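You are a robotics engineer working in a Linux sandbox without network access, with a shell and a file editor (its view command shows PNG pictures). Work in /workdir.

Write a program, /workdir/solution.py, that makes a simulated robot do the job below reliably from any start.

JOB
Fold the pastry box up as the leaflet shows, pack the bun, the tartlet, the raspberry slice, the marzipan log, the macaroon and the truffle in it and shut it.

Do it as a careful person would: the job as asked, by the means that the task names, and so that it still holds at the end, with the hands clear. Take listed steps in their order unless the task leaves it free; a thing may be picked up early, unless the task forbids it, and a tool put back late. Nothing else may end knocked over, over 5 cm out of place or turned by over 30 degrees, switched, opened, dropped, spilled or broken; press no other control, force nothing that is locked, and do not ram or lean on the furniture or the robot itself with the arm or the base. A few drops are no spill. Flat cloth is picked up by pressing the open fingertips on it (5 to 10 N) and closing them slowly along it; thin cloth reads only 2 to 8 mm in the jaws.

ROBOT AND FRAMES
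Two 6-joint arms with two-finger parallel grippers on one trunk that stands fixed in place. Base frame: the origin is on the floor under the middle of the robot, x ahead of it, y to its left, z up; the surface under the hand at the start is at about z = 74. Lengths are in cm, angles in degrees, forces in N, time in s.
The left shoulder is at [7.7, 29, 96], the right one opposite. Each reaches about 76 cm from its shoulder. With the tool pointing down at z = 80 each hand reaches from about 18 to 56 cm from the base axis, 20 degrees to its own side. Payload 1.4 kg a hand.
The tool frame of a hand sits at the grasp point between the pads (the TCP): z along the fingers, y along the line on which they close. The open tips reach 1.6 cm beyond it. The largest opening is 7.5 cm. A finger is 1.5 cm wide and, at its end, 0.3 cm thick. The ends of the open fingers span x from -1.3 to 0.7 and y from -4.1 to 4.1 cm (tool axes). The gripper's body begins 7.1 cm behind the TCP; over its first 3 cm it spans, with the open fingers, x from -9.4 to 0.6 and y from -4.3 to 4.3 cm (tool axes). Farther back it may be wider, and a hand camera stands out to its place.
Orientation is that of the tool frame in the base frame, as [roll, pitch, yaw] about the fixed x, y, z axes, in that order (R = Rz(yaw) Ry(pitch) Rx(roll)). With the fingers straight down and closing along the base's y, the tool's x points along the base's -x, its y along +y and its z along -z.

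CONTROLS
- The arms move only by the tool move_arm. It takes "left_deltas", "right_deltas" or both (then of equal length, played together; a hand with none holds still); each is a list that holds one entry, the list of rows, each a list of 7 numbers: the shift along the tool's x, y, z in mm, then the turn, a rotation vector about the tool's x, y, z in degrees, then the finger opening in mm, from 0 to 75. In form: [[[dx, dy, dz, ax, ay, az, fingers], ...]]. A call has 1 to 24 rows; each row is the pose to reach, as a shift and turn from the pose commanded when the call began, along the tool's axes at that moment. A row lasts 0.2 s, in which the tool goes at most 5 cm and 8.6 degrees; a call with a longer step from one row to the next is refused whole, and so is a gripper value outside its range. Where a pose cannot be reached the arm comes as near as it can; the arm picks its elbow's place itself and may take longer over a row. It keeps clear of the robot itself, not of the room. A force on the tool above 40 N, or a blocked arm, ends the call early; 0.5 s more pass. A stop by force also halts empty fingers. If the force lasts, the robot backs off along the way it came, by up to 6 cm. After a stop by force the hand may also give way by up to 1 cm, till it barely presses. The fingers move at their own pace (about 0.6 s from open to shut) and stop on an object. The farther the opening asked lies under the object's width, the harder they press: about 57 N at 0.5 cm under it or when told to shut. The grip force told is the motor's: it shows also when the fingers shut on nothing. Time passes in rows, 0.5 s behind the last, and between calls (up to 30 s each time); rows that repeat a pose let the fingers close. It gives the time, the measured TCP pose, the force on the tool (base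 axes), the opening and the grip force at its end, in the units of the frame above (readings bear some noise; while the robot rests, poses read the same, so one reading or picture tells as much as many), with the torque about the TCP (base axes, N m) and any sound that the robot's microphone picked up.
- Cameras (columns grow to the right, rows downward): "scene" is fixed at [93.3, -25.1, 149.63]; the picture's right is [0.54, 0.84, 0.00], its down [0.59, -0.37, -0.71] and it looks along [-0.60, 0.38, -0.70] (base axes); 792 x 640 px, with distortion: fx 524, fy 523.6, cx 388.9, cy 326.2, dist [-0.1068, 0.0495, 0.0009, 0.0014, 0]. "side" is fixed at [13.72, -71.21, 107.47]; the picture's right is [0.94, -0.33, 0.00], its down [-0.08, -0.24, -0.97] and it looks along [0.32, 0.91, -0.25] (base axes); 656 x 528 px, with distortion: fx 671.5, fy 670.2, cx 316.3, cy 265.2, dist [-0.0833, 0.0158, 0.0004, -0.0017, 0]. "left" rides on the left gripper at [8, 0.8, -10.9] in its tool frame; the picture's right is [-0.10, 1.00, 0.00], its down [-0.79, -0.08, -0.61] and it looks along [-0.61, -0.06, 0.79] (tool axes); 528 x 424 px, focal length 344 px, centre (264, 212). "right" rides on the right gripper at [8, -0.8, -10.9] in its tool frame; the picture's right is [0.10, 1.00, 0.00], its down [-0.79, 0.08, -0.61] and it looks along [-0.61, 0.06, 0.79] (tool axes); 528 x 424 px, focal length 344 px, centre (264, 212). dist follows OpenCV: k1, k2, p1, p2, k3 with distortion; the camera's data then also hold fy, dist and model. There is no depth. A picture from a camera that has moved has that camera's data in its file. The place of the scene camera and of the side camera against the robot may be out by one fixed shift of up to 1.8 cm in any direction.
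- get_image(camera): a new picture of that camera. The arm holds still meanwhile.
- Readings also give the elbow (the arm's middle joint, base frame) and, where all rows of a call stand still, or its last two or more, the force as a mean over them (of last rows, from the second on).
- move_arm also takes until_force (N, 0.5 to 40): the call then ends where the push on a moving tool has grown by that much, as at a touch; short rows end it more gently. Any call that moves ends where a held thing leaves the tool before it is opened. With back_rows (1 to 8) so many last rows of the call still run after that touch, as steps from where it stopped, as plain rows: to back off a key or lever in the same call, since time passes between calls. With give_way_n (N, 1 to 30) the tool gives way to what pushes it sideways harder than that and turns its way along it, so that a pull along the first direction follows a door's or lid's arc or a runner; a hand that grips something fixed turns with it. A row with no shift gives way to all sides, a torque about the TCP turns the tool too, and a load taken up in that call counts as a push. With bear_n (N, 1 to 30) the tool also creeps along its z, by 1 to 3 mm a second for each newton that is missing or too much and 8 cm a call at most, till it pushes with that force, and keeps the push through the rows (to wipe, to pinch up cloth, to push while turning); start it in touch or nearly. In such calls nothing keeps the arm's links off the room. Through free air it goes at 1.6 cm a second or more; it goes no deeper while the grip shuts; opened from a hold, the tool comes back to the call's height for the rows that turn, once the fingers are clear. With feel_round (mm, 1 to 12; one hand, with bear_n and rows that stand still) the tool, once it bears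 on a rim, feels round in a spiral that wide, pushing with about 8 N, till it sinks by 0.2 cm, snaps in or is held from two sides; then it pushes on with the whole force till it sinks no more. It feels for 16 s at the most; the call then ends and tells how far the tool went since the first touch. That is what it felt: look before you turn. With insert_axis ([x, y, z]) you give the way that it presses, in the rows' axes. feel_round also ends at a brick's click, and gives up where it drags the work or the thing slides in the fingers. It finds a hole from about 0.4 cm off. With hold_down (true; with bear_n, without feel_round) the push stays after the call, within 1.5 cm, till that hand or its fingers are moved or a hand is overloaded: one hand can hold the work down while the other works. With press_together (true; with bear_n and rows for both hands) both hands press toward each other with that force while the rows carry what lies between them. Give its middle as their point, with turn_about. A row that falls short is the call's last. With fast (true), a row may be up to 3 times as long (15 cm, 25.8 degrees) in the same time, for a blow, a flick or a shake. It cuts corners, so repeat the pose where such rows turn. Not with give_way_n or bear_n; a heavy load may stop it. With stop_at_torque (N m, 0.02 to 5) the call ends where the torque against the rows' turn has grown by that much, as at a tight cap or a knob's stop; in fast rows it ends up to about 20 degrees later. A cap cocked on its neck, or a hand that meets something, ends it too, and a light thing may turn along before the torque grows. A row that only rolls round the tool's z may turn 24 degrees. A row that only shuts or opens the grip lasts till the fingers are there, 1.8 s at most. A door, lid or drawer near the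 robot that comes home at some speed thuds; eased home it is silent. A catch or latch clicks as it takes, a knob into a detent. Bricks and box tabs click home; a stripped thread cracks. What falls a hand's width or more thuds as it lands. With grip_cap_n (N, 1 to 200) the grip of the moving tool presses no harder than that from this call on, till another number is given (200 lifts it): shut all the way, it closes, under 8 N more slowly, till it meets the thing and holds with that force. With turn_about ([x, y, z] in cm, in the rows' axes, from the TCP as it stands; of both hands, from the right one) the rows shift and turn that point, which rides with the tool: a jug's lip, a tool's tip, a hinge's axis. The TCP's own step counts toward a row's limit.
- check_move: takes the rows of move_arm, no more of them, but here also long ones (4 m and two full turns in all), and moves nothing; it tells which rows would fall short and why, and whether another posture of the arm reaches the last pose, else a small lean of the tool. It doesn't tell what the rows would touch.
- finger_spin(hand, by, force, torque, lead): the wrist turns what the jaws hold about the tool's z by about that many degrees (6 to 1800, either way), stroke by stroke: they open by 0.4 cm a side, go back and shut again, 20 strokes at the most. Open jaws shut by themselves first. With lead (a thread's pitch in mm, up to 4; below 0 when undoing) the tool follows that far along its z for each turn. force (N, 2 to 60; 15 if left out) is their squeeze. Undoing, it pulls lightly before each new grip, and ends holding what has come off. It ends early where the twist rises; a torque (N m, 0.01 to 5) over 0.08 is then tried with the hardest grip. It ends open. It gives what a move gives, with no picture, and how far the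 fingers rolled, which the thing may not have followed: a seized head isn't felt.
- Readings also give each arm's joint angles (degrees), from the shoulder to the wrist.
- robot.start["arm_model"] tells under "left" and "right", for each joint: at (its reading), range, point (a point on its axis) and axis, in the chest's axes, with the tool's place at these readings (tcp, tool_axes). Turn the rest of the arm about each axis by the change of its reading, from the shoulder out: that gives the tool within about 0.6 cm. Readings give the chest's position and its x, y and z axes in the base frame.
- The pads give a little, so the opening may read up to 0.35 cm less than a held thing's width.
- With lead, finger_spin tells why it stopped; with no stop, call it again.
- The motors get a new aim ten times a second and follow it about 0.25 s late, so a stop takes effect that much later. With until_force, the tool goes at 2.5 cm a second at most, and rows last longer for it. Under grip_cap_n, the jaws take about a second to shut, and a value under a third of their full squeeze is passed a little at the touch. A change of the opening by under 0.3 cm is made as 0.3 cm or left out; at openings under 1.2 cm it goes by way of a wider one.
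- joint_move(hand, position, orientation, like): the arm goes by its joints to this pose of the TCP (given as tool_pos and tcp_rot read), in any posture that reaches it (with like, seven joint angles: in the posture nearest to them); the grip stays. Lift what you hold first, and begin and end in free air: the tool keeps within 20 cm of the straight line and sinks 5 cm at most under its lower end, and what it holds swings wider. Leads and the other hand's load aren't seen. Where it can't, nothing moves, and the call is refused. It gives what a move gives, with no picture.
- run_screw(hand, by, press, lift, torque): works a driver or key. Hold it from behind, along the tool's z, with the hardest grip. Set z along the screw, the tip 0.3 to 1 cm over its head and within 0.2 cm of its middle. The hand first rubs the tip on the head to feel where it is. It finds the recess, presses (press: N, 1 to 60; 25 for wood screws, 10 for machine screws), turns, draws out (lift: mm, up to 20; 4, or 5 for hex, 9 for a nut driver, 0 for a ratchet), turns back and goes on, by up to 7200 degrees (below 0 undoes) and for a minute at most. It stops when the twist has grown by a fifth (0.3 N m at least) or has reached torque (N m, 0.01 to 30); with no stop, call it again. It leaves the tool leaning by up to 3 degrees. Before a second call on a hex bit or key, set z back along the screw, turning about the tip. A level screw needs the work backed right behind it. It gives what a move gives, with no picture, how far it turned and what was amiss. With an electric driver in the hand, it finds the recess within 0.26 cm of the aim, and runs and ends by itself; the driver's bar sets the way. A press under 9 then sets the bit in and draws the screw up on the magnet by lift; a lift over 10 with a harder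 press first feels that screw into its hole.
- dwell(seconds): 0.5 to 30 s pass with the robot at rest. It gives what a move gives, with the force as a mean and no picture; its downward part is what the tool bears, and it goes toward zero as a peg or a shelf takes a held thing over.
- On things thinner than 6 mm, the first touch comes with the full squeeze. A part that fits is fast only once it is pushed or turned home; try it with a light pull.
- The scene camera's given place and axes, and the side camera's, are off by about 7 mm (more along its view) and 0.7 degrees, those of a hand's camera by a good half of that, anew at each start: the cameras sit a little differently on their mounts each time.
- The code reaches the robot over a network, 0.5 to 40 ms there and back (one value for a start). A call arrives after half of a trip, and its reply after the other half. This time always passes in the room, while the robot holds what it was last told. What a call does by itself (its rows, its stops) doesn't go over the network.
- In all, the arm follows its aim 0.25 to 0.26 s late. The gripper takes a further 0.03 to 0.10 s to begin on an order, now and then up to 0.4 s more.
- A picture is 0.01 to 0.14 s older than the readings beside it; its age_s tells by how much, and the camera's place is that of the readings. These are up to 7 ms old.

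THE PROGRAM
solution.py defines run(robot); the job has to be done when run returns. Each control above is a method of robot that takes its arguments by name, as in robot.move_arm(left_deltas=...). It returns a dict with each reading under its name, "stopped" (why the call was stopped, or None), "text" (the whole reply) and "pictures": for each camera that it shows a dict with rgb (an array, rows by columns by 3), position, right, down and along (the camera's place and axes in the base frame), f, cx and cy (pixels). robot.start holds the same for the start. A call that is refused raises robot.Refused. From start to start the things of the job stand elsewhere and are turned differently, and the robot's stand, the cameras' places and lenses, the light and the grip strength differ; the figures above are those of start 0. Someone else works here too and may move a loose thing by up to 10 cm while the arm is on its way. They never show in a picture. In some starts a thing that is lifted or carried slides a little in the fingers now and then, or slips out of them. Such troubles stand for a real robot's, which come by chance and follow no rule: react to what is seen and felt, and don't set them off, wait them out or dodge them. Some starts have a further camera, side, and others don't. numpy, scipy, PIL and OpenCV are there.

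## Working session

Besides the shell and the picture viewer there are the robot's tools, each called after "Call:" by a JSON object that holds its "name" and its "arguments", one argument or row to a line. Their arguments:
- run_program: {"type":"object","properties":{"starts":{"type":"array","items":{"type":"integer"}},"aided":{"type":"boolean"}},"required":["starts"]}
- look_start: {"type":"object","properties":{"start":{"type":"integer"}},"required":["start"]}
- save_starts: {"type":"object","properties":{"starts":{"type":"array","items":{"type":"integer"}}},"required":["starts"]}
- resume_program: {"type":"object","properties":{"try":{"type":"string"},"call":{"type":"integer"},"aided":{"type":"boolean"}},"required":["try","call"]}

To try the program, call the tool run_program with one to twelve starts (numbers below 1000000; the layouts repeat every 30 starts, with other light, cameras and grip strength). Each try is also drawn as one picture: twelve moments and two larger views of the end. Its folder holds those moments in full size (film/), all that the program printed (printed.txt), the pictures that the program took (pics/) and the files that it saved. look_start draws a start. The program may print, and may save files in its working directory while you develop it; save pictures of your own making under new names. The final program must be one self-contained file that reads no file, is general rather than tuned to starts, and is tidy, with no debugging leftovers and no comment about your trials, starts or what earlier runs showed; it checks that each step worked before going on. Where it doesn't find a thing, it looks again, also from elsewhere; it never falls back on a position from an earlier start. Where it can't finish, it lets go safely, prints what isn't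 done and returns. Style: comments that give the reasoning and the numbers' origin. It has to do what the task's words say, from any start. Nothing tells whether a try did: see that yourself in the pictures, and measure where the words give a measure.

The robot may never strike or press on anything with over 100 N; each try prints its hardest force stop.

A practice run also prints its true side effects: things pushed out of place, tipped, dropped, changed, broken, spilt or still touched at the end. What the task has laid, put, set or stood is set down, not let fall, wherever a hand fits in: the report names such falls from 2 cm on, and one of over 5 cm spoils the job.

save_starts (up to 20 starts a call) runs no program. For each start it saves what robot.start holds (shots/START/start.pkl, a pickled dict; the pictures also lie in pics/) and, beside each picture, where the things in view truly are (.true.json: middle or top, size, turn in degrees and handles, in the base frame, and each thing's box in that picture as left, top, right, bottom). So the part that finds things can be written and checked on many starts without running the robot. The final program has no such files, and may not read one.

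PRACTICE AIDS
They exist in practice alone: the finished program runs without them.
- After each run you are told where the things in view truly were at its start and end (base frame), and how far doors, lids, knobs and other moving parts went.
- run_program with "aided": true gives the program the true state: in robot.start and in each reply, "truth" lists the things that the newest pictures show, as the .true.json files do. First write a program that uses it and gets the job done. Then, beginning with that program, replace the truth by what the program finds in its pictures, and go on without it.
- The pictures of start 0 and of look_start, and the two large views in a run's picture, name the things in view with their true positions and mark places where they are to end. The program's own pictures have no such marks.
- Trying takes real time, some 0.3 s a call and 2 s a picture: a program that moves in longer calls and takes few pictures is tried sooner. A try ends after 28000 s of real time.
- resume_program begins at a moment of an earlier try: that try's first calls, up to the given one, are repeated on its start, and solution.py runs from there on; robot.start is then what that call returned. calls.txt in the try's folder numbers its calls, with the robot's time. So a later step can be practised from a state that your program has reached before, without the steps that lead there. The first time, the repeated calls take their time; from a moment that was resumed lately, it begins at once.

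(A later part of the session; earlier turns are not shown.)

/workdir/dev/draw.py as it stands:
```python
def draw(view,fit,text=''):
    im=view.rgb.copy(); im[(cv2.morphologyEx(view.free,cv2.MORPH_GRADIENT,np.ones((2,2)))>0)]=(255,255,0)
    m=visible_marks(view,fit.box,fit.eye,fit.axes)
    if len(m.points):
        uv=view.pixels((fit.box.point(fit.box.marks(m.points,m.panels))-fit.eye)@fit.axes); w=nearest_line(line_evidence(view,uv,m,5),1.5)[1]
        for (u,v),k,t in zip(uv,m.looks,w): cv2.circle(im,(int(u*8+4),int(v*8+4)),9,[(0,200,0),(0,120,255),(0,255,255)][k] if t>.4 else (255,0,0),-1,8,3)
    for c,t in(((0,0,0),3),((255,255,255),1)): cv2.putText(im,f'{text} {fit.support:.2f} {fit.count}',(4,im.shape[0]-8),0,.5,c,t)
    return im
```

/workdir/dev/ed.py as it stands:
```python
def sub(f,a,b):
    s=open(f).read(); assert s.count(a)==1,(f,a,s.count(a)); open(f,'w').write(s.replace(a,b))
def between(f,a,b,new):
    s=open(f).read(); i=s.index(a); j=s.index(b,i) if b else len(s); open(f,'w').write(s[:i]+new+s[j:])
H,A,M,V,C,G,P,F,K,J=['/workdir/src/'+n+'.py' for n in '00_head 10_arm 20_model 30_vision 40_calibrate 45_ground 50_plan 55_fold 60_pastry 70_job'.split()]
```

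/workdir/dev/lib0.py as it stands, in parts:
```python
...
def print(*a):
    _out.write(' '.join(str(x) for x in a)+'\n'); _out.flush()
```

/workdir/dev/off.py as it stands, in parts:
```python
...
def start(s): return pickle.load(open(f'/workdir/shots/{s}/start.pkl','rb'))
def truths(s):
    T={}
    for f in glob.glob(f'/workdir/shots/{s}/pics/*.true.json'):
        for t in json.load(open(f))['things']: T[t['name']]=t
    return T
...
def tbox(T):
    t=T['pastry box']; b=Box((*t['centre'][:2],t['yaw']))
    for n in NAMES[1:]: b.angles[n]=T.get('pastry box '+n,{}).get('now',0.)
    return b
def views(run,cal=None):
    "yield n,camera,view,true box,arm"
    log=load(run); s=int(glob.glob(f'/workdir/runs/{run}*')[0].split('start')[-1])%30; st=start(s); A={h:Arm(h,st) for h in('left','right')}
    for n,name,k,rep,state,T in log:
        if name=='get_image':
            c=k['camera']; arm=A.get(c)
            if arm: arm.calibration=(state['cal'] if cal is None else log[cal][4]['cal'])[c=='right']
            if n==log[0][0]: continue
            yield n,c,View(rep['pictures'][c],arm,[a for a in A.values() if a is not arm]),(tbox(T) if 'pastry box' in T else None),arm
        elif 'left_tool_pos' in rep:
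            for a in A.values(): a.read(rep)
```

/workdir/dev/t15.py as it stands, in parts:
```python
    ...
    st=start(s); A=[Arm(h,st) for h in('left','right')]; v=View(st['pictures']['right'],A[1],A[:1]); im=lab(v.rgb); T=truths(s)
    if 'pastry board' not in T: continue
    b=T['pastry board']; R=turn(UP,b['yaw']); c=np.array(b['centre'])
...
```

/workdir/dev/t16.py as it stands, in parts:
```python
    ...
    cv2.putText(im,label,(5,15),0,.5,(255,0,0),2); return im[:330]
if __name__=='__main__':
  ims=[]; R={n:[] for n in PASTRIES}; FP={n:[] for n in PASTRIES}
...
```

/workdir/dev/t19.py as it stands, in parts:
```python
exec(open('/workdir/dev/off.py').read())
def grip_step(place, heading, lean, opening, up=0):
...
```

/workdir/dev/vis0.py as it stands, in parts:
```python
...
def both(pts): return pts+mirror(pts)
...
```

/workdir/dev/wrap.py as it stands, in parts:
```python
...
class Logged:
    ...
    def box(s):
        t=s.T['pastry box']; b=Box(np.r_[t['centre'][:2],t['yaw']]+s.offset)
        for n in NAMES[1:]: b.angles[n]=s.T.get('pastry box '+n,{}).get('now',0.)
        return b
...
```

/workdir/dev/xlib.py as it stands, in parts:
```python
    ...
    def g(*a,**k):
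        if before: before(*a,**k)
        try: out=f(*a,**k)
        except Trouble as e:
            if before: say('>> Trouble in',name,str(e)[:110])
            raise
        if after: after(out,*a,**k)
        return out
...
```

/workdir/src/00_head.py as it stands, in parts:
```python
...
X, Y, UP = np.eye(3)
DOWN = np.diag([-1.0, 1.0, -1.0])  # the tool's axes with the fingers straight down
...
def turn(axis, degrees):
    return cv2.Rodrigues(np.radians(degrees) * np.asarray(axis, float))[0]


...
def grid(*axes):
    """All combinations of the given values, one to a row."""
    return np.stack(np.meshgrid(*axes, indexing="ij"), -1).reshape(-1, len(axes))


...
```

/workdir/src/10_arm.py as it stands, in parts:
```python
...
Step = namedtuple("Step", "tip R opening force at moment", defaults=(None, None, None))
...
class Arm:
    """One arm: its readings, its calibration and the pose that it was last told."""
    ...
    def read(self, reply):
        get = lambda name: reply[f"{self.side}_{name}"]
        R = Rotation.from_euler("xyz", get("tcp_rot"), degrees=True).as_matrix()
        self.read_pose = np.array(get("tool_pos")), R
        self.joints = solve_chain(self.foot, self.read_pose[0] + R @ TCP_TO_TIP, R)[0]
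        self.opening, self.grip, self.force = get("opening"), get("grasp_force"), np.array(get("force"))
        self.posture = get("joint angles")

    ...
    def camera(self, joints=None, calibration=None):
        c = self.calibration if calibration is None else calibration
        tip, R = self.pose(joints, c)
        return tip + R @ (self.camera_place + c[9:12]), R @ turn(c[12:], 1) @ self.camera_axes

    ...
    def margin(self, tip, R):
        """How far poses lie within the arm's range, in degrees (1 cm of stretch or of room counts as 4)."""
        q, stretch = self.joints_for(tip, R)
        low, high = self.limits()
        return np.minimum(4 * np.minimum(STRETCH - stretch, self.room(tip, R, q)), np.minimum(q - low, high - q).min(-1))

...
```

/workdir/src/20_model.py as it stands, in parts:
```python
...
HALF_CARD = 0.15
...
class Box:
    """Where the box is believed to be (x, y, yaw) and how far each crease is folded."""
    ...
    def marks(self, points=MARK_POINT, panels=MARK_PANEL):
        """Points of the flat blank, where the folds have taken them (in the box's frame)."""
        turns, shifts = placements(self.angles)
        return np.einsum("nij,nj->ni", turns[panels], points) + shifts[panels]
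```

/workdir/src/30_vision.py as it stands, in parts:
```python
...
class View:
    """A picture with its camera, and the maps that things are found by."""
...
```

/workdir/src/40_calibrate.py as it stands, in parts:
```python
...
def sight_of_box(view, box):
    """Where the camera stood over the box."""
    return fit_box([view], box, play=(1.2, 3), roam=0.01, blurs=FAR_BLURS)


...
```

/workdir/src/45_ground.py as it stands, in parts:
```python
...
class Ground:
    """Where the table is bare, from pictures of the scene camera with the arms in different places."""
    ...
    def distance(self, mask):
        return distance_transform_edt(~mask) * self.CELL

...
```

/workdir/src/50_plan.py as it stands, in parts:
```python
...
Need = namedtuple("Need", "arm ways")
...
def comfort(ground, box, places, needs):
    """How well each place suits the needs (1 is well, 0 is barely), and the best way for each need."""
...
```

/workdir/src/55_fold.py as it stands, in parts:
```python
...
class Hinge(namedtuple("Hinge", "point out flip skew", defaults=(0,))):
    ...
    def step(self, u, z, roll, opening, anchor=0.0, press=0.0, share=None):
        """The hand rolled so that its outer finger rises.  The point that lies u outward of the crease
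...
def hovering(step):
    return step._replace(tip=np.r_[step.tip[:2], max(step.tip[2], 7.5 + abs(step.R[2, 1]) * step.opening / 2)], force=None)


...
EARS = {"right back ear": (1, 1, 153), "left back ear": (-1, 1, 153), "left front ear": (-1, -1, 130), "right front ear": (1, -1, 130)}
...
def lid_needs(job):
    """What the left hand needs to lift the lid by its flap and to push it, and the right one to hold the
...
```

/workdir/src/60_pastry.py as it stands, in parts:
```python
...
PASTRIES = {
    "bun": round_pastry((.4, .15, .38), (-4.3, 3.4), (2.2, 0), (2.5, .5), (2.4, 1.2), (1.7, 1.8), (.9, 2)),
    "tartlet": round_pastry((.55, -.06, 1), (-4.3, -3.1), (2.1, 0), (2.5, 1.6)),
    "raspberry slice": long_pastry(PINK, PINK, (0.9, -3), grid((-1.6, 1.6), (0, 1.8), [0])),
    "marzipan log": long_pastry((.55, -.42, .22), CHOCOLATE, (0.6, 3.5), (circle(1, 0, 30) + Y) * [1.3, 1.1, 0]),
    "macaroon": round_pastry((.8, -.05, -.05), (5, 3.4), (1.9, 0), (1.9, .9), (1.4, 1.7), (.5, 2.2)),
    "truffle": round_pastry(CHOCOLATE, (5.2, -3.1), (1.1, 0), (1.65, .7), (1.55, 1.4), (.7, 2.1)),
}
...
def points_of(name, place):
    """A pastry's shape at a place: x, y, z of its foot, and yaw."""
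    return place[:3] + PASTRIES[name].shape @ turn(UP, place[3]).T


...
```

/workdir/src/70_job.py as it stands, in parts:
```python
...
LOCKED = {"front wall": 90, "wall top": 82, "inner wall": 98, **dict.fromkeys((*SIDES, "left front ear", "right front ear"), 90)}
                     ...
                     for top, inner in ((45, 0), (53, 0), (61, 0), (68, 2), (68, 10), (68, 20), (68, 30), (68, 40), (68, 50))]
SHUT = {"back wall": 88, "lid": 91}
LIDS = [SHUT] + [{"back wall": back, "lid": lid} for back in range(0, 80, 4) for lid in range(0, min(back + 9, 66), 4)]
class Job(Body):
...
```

```bash
cd /workdir; tail -n +12 dev/t7.py; sed -n '/^def hovering/,/^def /p;/^def holding/,/^def /p' src/55_fold.py; cat runs/058*/out.txt | grep -v "^[0-9]* [lr] " | head -30; sed -n '/^def main/,$p' runs/058*/solution.py | head -50
```

```text
    def slide(h,a,path):
        room=box_comfort(job.ground,job.box,path)[0].min()*1.5; m=margins(job.left,h.gripping(a,0,2.5),path).min()
        rb=box_comfort(bd,job.box,path)[0].min()*1.5; job.box.place=path[-1]; out.append('>%.0f,%.0f,%.0f'%tuple(path[-1])+(f'(room {room:.1f} board {rb:.1f})' if room<.5 else '')+(f'(m {m:.0f})' if m<2 else ''))
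    job.slide=slide
    def go(tag,needs,**ang):
        try: job.make_room(*needs)
        except GiveUp: out.append('GIVEUP')
        w=comfort(job.ground,job.box,job.box.place[None],needs)[0][0]; out.append(tag+(f'!{w:.1f}' if w<.5 else '')); job.box.angles.update(ang)
    ease=lambda name: comfort(job.ground,job.box,job.box.place[None],[job.flap_need(name,0,95)])[0][0]
    for n in sorted(("left side","right side"),key=ease,reverse=True): go(n[0]+'S',[job.flap_need(n,0)],**{n:81})
    go('ears',[hold_need(job.right,-16.5,-45),*(ear_need(job.left,n) for n in EARS)],**dict.fromkeys(EARS,85))
    go('hook',[job.flap_need('wall top',0)],**{'wall top':62})
    go('scoop',[hold_need(job.left,-11.5,24),scoop_need(job.right)]); go('front',[hold_need(job.left,2,28),front_need(job.right)],**LOCKED)
    for n in('left lid wing','right lid wing','lid flap'): go(n[0]+n[-1],[job.flap_need(n,0)],**{n:85})
    go('lid',lid_needs(job))
    print(s,'e%.0f'%job.ground.edge,*out,'%.0fs'%(time.time()-t),flush=True)
def hovering(step):
    return step._replace(tip=np.r_[step.tip[:2], max(step.tip[2], 7.5 + abs(step.R[2, 1]) * step.opening / 2)], force=None)


# Flaps that lie on the table: where the hand works on the crease, the way out, and the flap's length.
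FLAPS = {
    "left side": ((-9.15, 0, 0), (-1, 0, 0), 4.8), "right side": ((9.15, 0, 0), (1, 0, 0), 4.8),
    "left lid wing": ((-8.67, 22, 0), (-1, 0, 0), 3.96), "right lid wing": ((8.67, 22, 0), (1, 0, 0), 3.96),
    "lid flap": ((0, 28.3, 0), (0, 1, 0), 3.97), "wall top": ((0, -12.96, 0), (0, -1, 0), 5.37),
}


def hinges(name):
def holding(flip, skew, y, roll, press):
    """Shut fingertips that press the box on the table, or hover 2 cm over that spot.  The fingers'
    plates are set in the middle of the box, where they pass between the ears."""
    return Hinge((flip * (2.7 - 0.115 * skew), y, 0), (0, -1, 0), flip, skew).step(0, HALF_CARD - sink(press) if press else 2, roll, 0, 0, press)


def hold_need(arm, *spot):
== bun 0 22 5.0
  err [ 0.18 -0.    0.38]
  held [-0.4  0.   3.7] 1
  err [-0.06 -0.09  0.42] [-0.2 -0.5  0.1] 2
  put [-0.3 -0.9  5.7] 1
== tartlet 0 22 5.0
  err [ 0.11 -0.11  0.1 ]
  held [-0.4 -0.2  3.8] 1
  err [ 0.08 -0.11  0.23] [ 0.1 -0.6  0.1] 1
  put [ 0.1 -0.6 -0. ] 0
== raspberry slice -69 26 3.2
  err [ 0.12 -0.02  0.35]
  held [-0.2  0.   3.6] 0
  err [0.14 0.22 0.21] [0.2 0.2 0.1] 2
  put [-0.2  0.1  0. ] 0
== marzipan log -79 22 2.6
  err [0.02 0.12 0.52]
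  held [-0.1  0.   3.8] 1
  err [0.05 0.08 0.44] [0.  0.  0.4] 8
  put [0.  0.1 0. ] 0
== macaroon 0 34 3.8
  err [ 0.13 -0.09  0.36]
  held [-0.5 -0.3  3.7] 1
  err [ 0.04 -0.22  0.22] [ 0.  -0.6  0.3] 4
  put [ 0.  -0.5  0. ] 0
== truffle 0 30 3.3
  err [0.21 0.13 0.49]
  held [-0.3 -0.1  3.7] 1
  err [ 0.17 -0.04  0.21] [ 0.  -0.2  0.2] 6
  put [ 0.  -0.2  0. ] 0
def main(job):
    L=job.left; R=job.right; r=job.robot
    act(job,R,[hold(3),hold(10)],.4); job.box=r.box()
    def gp(c,heading,lean,o,up=0):
        d=turn(UP,heading)@X; side=np.cross(UP,d); Rr=turn(side,-lean)@pointing_down(side)
        return Step(c+up*UP+Rr@np.array([.15,0,.45]),Rr,o)
    slots={'bun':(-4.3,3.4),'tartlet':(-4.3,-3.2),'raspberry slice':(0.9,-3.2),'marzipan log':(0.6,3.4),'macaroon':(4.9,3.4),'truffle':(5.2,-3.2)}
    r.get_image(camera='scene')
    for n,sl in slots.items():
        t=r.T[n]; c=np.array(t['centre']); w=t['size'][1]; h=t['size'][2]; rad=np.degrees(np.arctan2(c[1]+30,c[0]-6))
        hd=rad
        if t['size'][0]!=w:
            hd=rad+(t['yaw']-rad+90)%180-90
            if R.margin(*gp(c,hd,26,7,5)[:2])<2: hd=rad+(t['yaw']-rad)%180-90; w=t['size'][0]
        lean=next(l for l in (22,26,30,34,38) if R.margin(*gp(c,hd,l,7,5)[:2])>3)
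        say('==',n,round(hd-rad),lean,w)
        job.travel(R,gp(c,hd,lean,7.5,5),height=9,grip_cap_n=200); job.settle(R,gp(c,hd,lean,7.5,5)); r.get_image(camera='right')
        o=min(w+2.2,7.5)
        job.move(R,[gp(c,hd,lean,o,1),gp(c,hd,lean,o)],.3); say('  err',R.pose()[0]-gp(c,hd,lean,o).tip)
        job.move(R,[gp(c,hd,lean,0)],grip_cap_n=3.5)
        job.move(R,[gp(c,hd,lean,0,4.5)],.4,carrying=True); r.get_image(camera='right'); say('  held',np.array(r.T[n]['centre'])-c,r.T[n]['tilt'])
        g=job.box.point([*sl,HALF_CARD+h/2]); h2=job.box.place[2]+90; l2=next(l for l in range(max(lean-10,22),40,2) if R.margin(*gp(g,h2,l,0,6)[:2])>3)
        job.travel(R,gp(g,h2,l2,0,6.2),height=7,carrying=True); job.settle(R,gp(g,h2,l2,0,6.2)); r.get_image(camera='right')
        job.move(R,[gp(g,h2,l2,0,1),gp(g,h2,l2,0,-.1)],.25,carrying=True); say('  err',R.pose()[0]-gp(g,h2,l2,o).tip,np.array(r.T[n]['centre'])-g,r.T[n]['tilt'])
        o=R.opening+.7
        job.move(R,[gp(g,h2,l2,o,-.1)]*4); job.move(R,[gp(g,h2,l2,o,7)],.3); r.get_image(camera='right'); say('  put',np.array(r.T[n]['centre'])-g,r.T[n]['tilt'])
    r.mark('packed'); r.verbose=False
    rng=np.random.default_rng(0); rows=[]
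    job.travel(L,Step(np.array([30,32,100.]),DOWN,7.5),height=26); job.travel(R,Step(np.array([30,-30,92.]),DOWN,7.5),height=16)
    job.travel(L,Step(np.array([24,48,90.]),DOWN,7.5),height=26)
    while len(rows)<260:
        tip=np.array([rng.uniform(15,32),rng.uniform(5,55),rng.uniform(66,82)]); a=rng.uniform(0,360)
        Rr=turn(np.array([cos(a),sin(a),0]),rng.uniform(0,35))@turn(UP,rng.uniform(-150,150))@DOWN
        if L.margin(tip,Rr)<3: continue
        d=L.deltas([(*L.command(Step(np.array([34,tip[1],90.]),Rr,7.5)),7.5),(*L.command(Step(tip,Rr,7.5)),7.5)])
        try: txt=r.r.check_move(left_deltas=[d])['text']
        except Exception as e: txt='EXC '+str(e)
        rows.append((L.joints_for(tip,Rr)[0],txt))
    pickle.dump(rows,open('checks.pkl','wb'))
```

```bash
cd /workdir; cat > src/65_pack.py <<'E'
# ----------------------------------------------------------------------------------------- packing

GENTLE_GRIP = 3.5                # half of what dents a pastry, and ten times its weight
OVER_BOARD, OVER_WALL = 4.3, 6.3  # how high a pastry's foot is carried: 1.3 cm over the others, and over the rim


def grip_step(place, heading, lean, opening, up=0):
    """The fingertips half a centimetre over a pastry's foot.  The hand leans outward, which adds to its
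    reach and lifts the fingers' slanted edge clear of the walls."""
    R = turn(UP, heading) @ turn(Y, -lean) @ DOWN
    return Step(place[:3] + (1 + up) * UP + R @ [0.15, 0, 0.45], R, opening)


def clearance(arm, step, points):
    """How far the points stay from the wedge of the fingers and from the camera."""
    local = (points - step.tip) @ step.R
    x, y, z = local.T
    wedge = np.max([z, x - 0.7, (1.28 * z - 0.6 - x) / 1.62, -9.4 - x, (abs(y) + 0.36 * z - step.opening / 2 - 0.3) / 1.06, abs(y) - 5], 0)
    return min(wedge.min(), np.linalg.norm(local - arm.camera_place, axis=1).min() - 3)


def slot_of(name):
    return np.array([*PASTRIES[name].slot, HALF_CARD, 90])


def put_need(arm, box, name):
    """The headings and leans in which a hand has room to let go of a pastry in its slot."""
    earlier = list(PASTRIES)[:list(PASTRIES).index(name)]
    points = np.concatenate([box.marks()] + [points_of(other, slot_of(other)) for other in earlier])
    ways = {(90 + off, lean): grip_step(slot_of(name), 90 + off, lean, PASTRIES[name].width + 0.5)
            for off in ((0, -10, 10) if name in LONG else (0, -12, 12, -24, 24)) for lean in (28, 34, 22, 38)}
    room = {way: clearance(arm, step, points) for way, step in ways.items()}
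    return Need(arm, {way: [step, hovering(step)] for way, step in ways.items() if room[way] > min(max(room.values()), 0.2) - 0.4})
E
python - <<'E'
exec(open('/workdir/dev/ed.py').read())
sub(K,'(-4.3, 3.4), (2.2','(-4.3, 3), (2.2'); sub(K,'(0.6, 3.5)','(0.6, 3.4)'); sub(K,'(.8, -.05, -.05), (5, 3.4)','(.95, -.07, -.13), (5.2, 2)'); sub(K,'(5.2, -3.1)','(5.4, -3.3)')
E
cat > dev/t20.py <<'E'
exec(open('/workdir/dev/off.py').read())
class Rb: pass
arm=Arm('right',start(0)); b=Box((0,0,0)); b.angles.update(LOCKED,**dict.fromkeys(EARS,88),**{'back wall':43,'lid':8,'left lid wing':88,'right lid wing':88,'lid flap':80})
for n in PASTRIES:
    earlier = list(PASTRIES)[:list(PASTRIES).index(n)]
    points = np.concatenate([b.marks()] + [points_of(other, slot_of(other)) for other in earlier])
    print(n); print(np.array([[clearance(arm,grip_step(slot_of(n),90+off,lean,PASTRIES[n].width+.5),points) for off in (-48,-36,-24,-12,0,12,24,36)] for lean in (16,22,28,34,38,42)]).round(1))
E
python dev/t20.py
```

```text
bun
[[ 0.1  0.2 -0.1 -0.   0.2  0.1 -0.1 -0.3]
 [ 0.1 -0.2 -0.1 -0.1  0.1  0.3  0.   0. ]
 [-0.3 -0.3 -0.4 -0.3  0.   0.4  0.2  0.1]
 [-0.4 -0.7 -0.6 -0.4 -0.1 -0.4 -1.  -1.3]
 [-0.7 -0.7 -0.9 -0.6 -0.1 -0.6 -1.5 -2.2]
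 [-0.9 -1.  -0.9 -0.6 -0.1 -0.5 -1.5 -2.7]]
tartlet
[[-0.2  0.1 -0.  -0.1  0.2  0.1 -0.2 -0.2]
 [-0.4 -0.2 -0.2 -0.1  0.1  0.3  0.  -0.2]
 [-0.6 -0.5 -0.4 -0.3  0.   0.4 -0.2 -0.4]
 [-0.9 -0.7 -0.6 -0.4 -0.1 -0.  -0.4 -0.8]
 [-1.1 -0.9 -0.8 -0.5 -0.1 -0.4 -0.8 -0.9]
 [-1.2 -1.2 -1.  -0.7 -0.1 -0.6 -0.9 -1.3]]
raspberry slice
[[ 0.3  0.3  0.   0.   0.2  0.2  0.2  0.1]
 [ 0.1  0.2  0.  -0.1  0.1  0.2  0.3  0.2]
 [-0.2 -0.1 -0.  -0.1  0.1  0.2  0.2 -0.1]
 [-0.4 -0.4 -0.3 -0.1  0.1  0.1 -0.3 -0.4]
 [-0.6 -0.6 -0.4 -0.2  0.1 -0.2 -0.4 -0.7]
 [-0.9 -0.8 -0.8 -0.5 -0.  -0.5 -0.8 -0.8]]
marzipan log
[[ 0.6  0.5  0.1  0.3  0.4  0.4  0.3  0.5]
 [ 0.5  0.4  0.1  0.3  0.3  0.4  0.4  0.5]
 [ 0.3  0.1  0.1  0.2  0.3  0.3  0.1  0.2]
 [-1.2 -1.2 -0.9 -0.4 -0.3 -0.6 -1.1 -1.2]
 [-2.1 -2.1 -1.3 -0.6 -0.5 -1.  -1.8 -2.1]
 [-2.6 -2.5 -1.3 -0.5 -0.4 -0.9 -1.9 -2.6]]
macaroon
[[-0.6 -0.5 -0.5 -0.1 -0.1 -0.2 -0.4 -0.2]
 [-0.2 -0.4 -0.2 -0.  -0.1 -0.4 -0.4 -0.4]
 [ 0.1  0.  -0.1  0.2 -0.2 -0.4 -0.7 -0.6]
 [-1.3 -0.8  0.1  0.3 -0.3 -0.7 -0.7 -0.8]
 [-2.1 -1.2 -0.   0.2 -0.3 -0.7 -1.  -1. ]
 [-2.8 -1.2  0.1  0.2 -0.5 -0.9 -1.  -1.3]]
truffle
[[-0.5 -0.6 -0.4 -0.1 -0.1 -0.2 -0.3 -0.2]
 [-0.3 -0.2 -0.2  0.1 -0.1 -0.4 -0.3 -0.4]
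 [-0.3 -0.3 -0.   0.2 -0.2 -0.4 -0.7 -0.6]
 [-0.7 -0.5 -0.4 -0.1 -0.3 -0.6 -0.7 -0.8]
 [-0.8 -0.8 -0.6 -0.4 -0.3 -0.6 -1.  -1. ]
 [-1.  -1.  -0.9 -0.7 -0.4 -0.9 -1.  -1.2]]
```

```bash
cd /workdir; sed -i 's/min(max(room.values()), 0.2) - 0.4/min(max(room.values()), 0.1) - 0.5/' src/65_pack.py; cat > dev/t21.py <<'E'
exec(open('/workdir/dev/off.py').read())
class Rb: pass
def scene(s):
    st=start(int(s)); rb=Rb(); rb.start=st; job=Job(rb); V=[View(st['pictures']['scene'],None,[job.left,job.right])]; T=truths(int(s)); b=Box((*T['pastry box']['centre'][:2],T['pastry box']['yaw']))
    f=sight_of_box(V[0],b); V[0].eye,V[0].axes=f.eye,f.axes; job.box=b; job.ground=Ground(V,b); g=job.ground
    P=np.array([T[k]['centre'][:2] for k in PASTRIES if k in T])
    if 'pastry board' in T: c=np.array(T['pastry board']['centre'][:2]); yaw=T['pastry board']['yaw']
    else: c=P.mean(0); yaw=T[[k for k in LONG if k in T][0]]['yaw']
    q=(grid(g.XS,g.YS)-c)@turn(UP,yaw)[:2,:2]; board=((abs(q[:,0])<10)&(abs(q[:,1])<13.5)).reshape(g.board.shape); by=g.distance(board)<8
    free=((g.room[0]>0)|by)&~board; g.room=[g.distance(~k)-g.distance(k) for k in(free,free|by)]
    b.angles.update(LOCKED,**dict.fromkeys(EARS,88),**{'back wall':43,'lid':8,'left lid wing':88,'right lid wing':88,'lid flap':80})
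    return job,T,c
if __name__=='__main__':
  P=grid(np.arange(22,50,1.5),np.arange(0,32,1.5),np.arange(-60,40,6))
  for s in sys.argv[1:]:
    job,T,c=scene(s); b=job.box; t=time.time()
    pk=comfort(job.ground,b,P,[put_need(job.right,b,n) for n in('bun','marzipan log','macaroon')])[0]; ld=comfort(job.ground,b,P,lid_needs(job))[0]; both=np.minimum(pk,ld)
    print(s,'e%.0f'%job.ground.edge,'board',c.round(0),'pack %.1f'%pk.max(),P[pk.argmax()],'lid %.1f'%ld.max(),P[ld.argmax()],'both %.1f'%both.max(),P[both.argmax()],flush=True)
E
python dev/t21.py $(seq 0 14) > /tmp/a.txt & python dev/t21.py $(seq 15 29) > /tmp/b.txt; wait; cat /tmp/a.txt /tmp/b.txt
```

```text
0 e13 board [ 47. -14.] pack 1.8 [ 28.   6. -48.] lid 1.8 [34. 18.  0.] both 1.8 [34. 18.  0.]
1 e23 board [54. -5.] pack 1.8 [ 34.   9. -36.] lid 1.8 [34. 18.  0.] both 1.8 [34. 18.  0.]
2 e18 board [ 41. -19.] pack 1.8 [ 29.5   3.  -60. ] lid 1.8 [34. 18.  0.] both 1.8 [34. 18.  0.]
3 e23 board [46. -6.] pack 1.8 [ 34.  15. -48.] lid 1.8 [35.5 21.   0. ] both 1.3 [34.  19.5  0. ]
4 e23 board [48. -4.] pack 1.8 [34.  16.5  0. ] lid 1.0 [40.  22.5  0. ] both 0.8 [32.5 21.   0. ]
5 e24 board [ 45. -21.] pack 1.8 [ 35.5   0.  -60. ] lid 1.8 [ 35.5  12.  -12. ] both 1.8 [ 35.5  12.  -12. ]
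6 e18 board [ 53. -20.] pack 1.8 [ 29.5   0.  -60. ] lid 1.8 [34. 18.  0.] both 1.8 [34. 18.  0.]
7 e14 board [ 53. -24.] pack 1.8 [ 28.   0. -48.] lid 1.8 [34. 18.  0.] both 1.8 [34. 18.  0.]
8 e13 board [42. -9.] pack 1.8 [ 28.   10.5 -48. ] lid 1.8 [34. 18.  0.] both 1.8 [34. 18.  0.]
9 e13 board [ 34. -25.] pack 1.8 [ 28.   6. -48.] lid 1.8 [34. 18.  0.] both 1.8 [34. 18.  0.]
10 e18 board [38. -3.] pack 1.8 [31.  16.5 24. ] lid 1.8 [35.5 21.   0. ] both 1.3 [34.  19.5  0. ]
11 e13 board [ 34. -28.] pack 1.8 [ 28.   0. -48.] lid 1.8 [34. 18.  0.] both 1.8 [34. 18.  0.]
12 e18 board [ 35. -10.] pack 1.8 [ 31.   16.5 -18. ] lid 1.8 [34. 18.  0.] both 1.8 [34. 18.  0.]
13 e23 board [ 58. -17.] pack 1.8 [ 34.   0. -60.] lid 1.8 [34. 18.  0.] both 1.8 [34. 18.  0.]
14 e18 board [33. -7.] pack 1.8 [ 31.  21. -30.] lid 1.8 [35.5 19.5  0. ] both 1.4 [35.5 18.   0. ]
15 e24 board [ 56. -11.] pack 1.8 [ 35.5   4.5 -30. ] lid 1.8 [ 35.5  12.  -12. ] both 1.8 [ 35.5  12.  -12. ]
16 e13 board [ 40. -14.] pack 1.8 [ 28.   9. -48.] lid 1.8 [34. 18.  0.] both 1.8 [34. 18.  0.]
17 e18 board [ 39. -11.] pack 1.8 [ 29.5  10.5 -54. ] lid 1.8 [34. 18.  0.] both 1.8 [34. 18.  0.]
18 e13 board [ 31. -27.] pack 1.8 [ 28.   0. -48.] lid 1.8 [34. 18.  0.] both 1.8 [34. 18.  0.]
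19 e18 board [ 45. -13.] pack 1.8 [ 29.5   3.  -60. ] lid 1.8 [34. 18.  0.] both 1.8 [34. 18.  0.]
20 e18 board [ 46. -19.] pack 1.8 [ 29.5   0.  -54. ] lid 1.8 [34. 18.  0.] both 1.8 [34. 18.  0.]
21 e13 board [43. -5.] pack 1.8 [ 29.5  16.5 -60. ] lid 1.8 [34. 18.  0.] both 1.8 [34. 18.  0.]
22 e18 board [ 45. -21.] pack 1.8 [ 29.5   0.  -60. ] lid 1.8 [34. 18.  0.] both 1.8 [34. 18.  0.]
23 e18 board [33. -9.] pack 1.8 [ 29.5  15.  -60. ] lid 1.8 [34. 18.  0.] both 1.8 [34. 18.  0.]
24 e18 board [50. -2.] pack 1.8 [ 29.5   6.  -36. ] lid 1.8 [34. 18.  0.] both 1.8 [34. 18.  0.]
25 e28 board [ 47. -21.] pack 1.8 [40.  3. 18.] lid 1.8 [ 40.   10.5 -18. ] both 1.8 [ 40.   10.5 -18. ]
26 e28 board [45. -7.] pack 1.2 [ 40.   16.5 -12. ] lid 1.8 [ 40.  18. -12.] both 1.2 [ 40.   16.5 -12. ]
27 e24 board [ 58. -19.] pack 1.8 [ 35.5   0.  -60. ] lid 1.8 [ 35.5  12.  -12. ] both 1.8 [ 35.5  12.  -12. ]
28 e26 board [56. -7.] pack 1.8 [ 38.5   7.5 -42. ] lid 1.8 [ 38.5  15.  -18. ] both 1.8 [ 38.5  15.  -18. ]
29 e18 board [ 31. -11.] pack 1.8 [ 29.5  16.5 -36. ] lid 1.8 [34. 18.  0.] both 1.8 [34. 18.  0.]
```

```bash
cd /workdir; cat > dev/t19.py <<'E'
exec(open('/workdir/dev/off.py').read())
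A={h:Arm(h,start(0)) for h in('left','right')}
for s,n in ((18,'bun'),(18,'tartlet'),(11,'tartlet'),(11,'marzipan log'),(9,LONG[0]),(29,LONG[0]),(14,LONG[0]),(12,LONG[1]),(24,LONG[0]),(24,LONG[1]),(13,LONG[0]),(28,LONG[0]),(28,'bun')):
    T=truths(s); c=np.r_[T[n]['centre'][:2],74.8]; y=T[n]['yaw']; print(s,n,c[:2])
    for h,arm in A.items():
      for off in ((0,12,24) if n in LONG else (0,)):
        row=[int(max(min(arm.margin(*grip_step(c,hd,lean,0,u)[:2]) for u in (0,3.5)) for hd in ([y+k+o for k in(0,180) for o in(-off,off)] if n in LONG else range(0,360,10)))) for lean in range(-20,46,5)]
        if max(row)>0 or h=='right': print('   ',h[0],off,*['%3d'%max(x,-9) for x in row])
print('       ',*['%3d'%x for x in range(-20,46,5)])
E
python dev/t19.py
```

```text
18 bun [ 23.8 -33.2]
    r 0  10   8   6   3   1   0   0  -1  -2  -3  -2  -3  -2  -4
18 tartlet [ 21.6 -23.9]
    l 0  -5  -8  -9  -9  -9  -9  -9  -9  -9  -7  -4  -1   0   3
    r 0   2   0  -2  -5  -6  -7  -9  -9  -9  -9  -9  -7  -8  -9
11 tartlet [ 24.4 -31.7]
    l 0  -9  -9  -9  -9  -9  -9  -9  -9  -9  -9  -9  -3   0   1
    r 0  13  10   8   6   4   3   2   0   0  -1  -1   0  -2  -3
11 marzipan log [ 29.9 -25.3]
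    l 0  -9  -9  -9  -9  -9  -9  -9  -9  -9  -6   1   0  -1  -2
    l 12  -9  -9  -9  -9  -9  -9  -9  -9  -9  -3   4   8   7   4
    l 24  -7  -5  -9  -9  -9  -9  -9  -9  -9  -3   5  14  14   9
    r 0  26  23  19  15  12   9   6   3   1   0  -2  -4  -5  -6
    r 12  28  25  22  19  17  14  12   9   8   6   4   3   2   1
    r 24  30  28  26  24  22  20  18  17  16  14  13  12  12  11
9 raspberry slice [ 29.2 -23.7]
    l 24  -9  -9  -9  -9  -9  -9  -9  -9  -6   1   1   0  -1  -2
    r 0  22  17  13   9   5   1  -2  -5  -8  -9  -9  -9  -9  -9
    r 12  23  19  14  11   7   3   0  -2  -4  -7  -9  -9  -9  -9
    r 24  24  20  17  14  11   8   5   2   0  -1  -3  -4  -5  -6
29 raspberry slice [ 26.5 -10.7]
    l 0  -9   2   2  -1  -1  -2  -4  -7  -9  -9  -9  -9  -9  -9
    l 12   5   6   2   0   1   7   7   4   2   0  -3  -6  -9  -9
    l 24  11   6   2   3   1   4   7  11  14  12   9   6   3   0
    r 0  11   6   2  -2  -4  -7  -9  -9  -9  -9  -9  -9  -9  -9
    r 12  12   7   2  -1   0   3   1  -1  -4  -8  -9  -9  -9  -9
    r 24  13   8   4   0   0   2   5   8   7   3   0  -4  -9  -9
14 raspberry slice [28.6 -7.3]
    l 0  12  15  10   5   9   9   6   4   1   0  -3  -7  -9  -9
    l 12  20  15  11   6   8  11  15  16  14  11   8   5   2  -1
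    l 24  20  16  12   8   7  10  13  16  19  22  22  19  16  13
    r 0  20  16  11   6   2  -1  -5  -8  -9  -9  -9  -9  -9  -9
    r 12  20  17  13   9   5   1  -2  -5  -8  -9  -9  -9  -9  -9
    r 24  19  20  16  12   8   5   2   0  -3  -5  -7  -9  -9  -9
12 marzipan log [30.4 -9. ]
    l 0  -9  -9   1   7  10   6   3   0  -3  -6  -8  -9  -9  -9
    l 12  -6   0   5  10  11   9   6   3   0  -1  -4  -5  -7  -8
    l 24   3   7  11  13  11  14  11   8   6   4   2   0   0  -1
    r 0  27  22  17  13   9   5   1  -1  -4  -7  -9  -9  -9  -9
    r 12  27  23  18  14  12   9   6   3   0  -3  -6  -8  -9  -9
    r 24  28  24  20  17  14  17  18  15  12   8   5   1  -2  -5
24 raspberry slice [53.3 -5.9]
    l 0  -9  -9  -9  -9  -9  -9  -9  -9  -9   0   7  16  24  31
    l 12  -9  -9  -9  -9  -9  -9  -9  -9  -8   0   9  17  26  33
    l 24  -9  -9  -9  -9  -9  -9  -9  -9  -8   0   8  17  25  33
    r 0   2   2   1   1   0   0  -2   0   0   1   2   2   2   2
    r 12  13  11   8   6   3   0  -1   1   4   7   9  12  14  16
    r 24   6   5   4   3   1   0  -1   3   7  12  17  21  25  29
24 marzipan log [47.5  1.7]
    l 0  -9  -9  -9  -9  -6   1   9  18  26  34  43  51  59  62
    l 12  -9  -9  -9  -9  -5   2   9  18  27  36  45  53  62  61
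    l 24  -9  -9  -9  -9  -3   3   9  18  27  36  45  53  60  52
    r 0  -2  -1   0   0   0   1   1   1   0   0   0  -3  -5  -6
    r 12   7   7   6   5   4   2   1   3   4   5   7   7   8   8
    r 24  14  13  11  10   7   4   1   5   8  11  14  17  20  22
13 raspberry slice [ 60.6 -21.3]
    r 0   3   1   0  -2  -5  -8  -9  -7  -4  -1   0   2   4   6
    r 12   3   2   1   0  -1  -6  -9  -5  -1   3   7  12  16  19
    r 24  -9  -9  -9  -9  -9  -9  -9  -4   2   8  14  20  25  31
28 raspberry slice [55.8 -2.5]
    l 0  -1  -5  -9  -9  -9  -9  -9  -9  -9  -9  -7  -3   0   5
    l 12  -9  -9  -9  -9  -9  -9  -9  -9  -9  -7  -1   4  10  15
    l 24  -9  -9  -9  -9  -9  -9  -9  -9  -9  -4   3  10  17  24
    r 0   3   0  -2  -5  -9  -9  -9  -9  -8  -5  -1   2   5   8
    r 12  -4  -5  -6  -7  -8  -9  -9  -9  -5   0   5  10  15  20
    r 24  -9  -9  -9  -9  -9  -9  -9  -9  -2   4  10  17  24  30
28 bun [64.3 -2.4]
    l 0  -9  -9  -9  -9  -9  -9  -9  -9  -9  -9  -9  -9  -2   4
    r 0  -9  -9  -9  -9  -9  -9  -9  -9  -9  -9  -9  -2   5  13
        -20 -15 -10  -5   0   5  10  15  20  25  30  35  40  45
```

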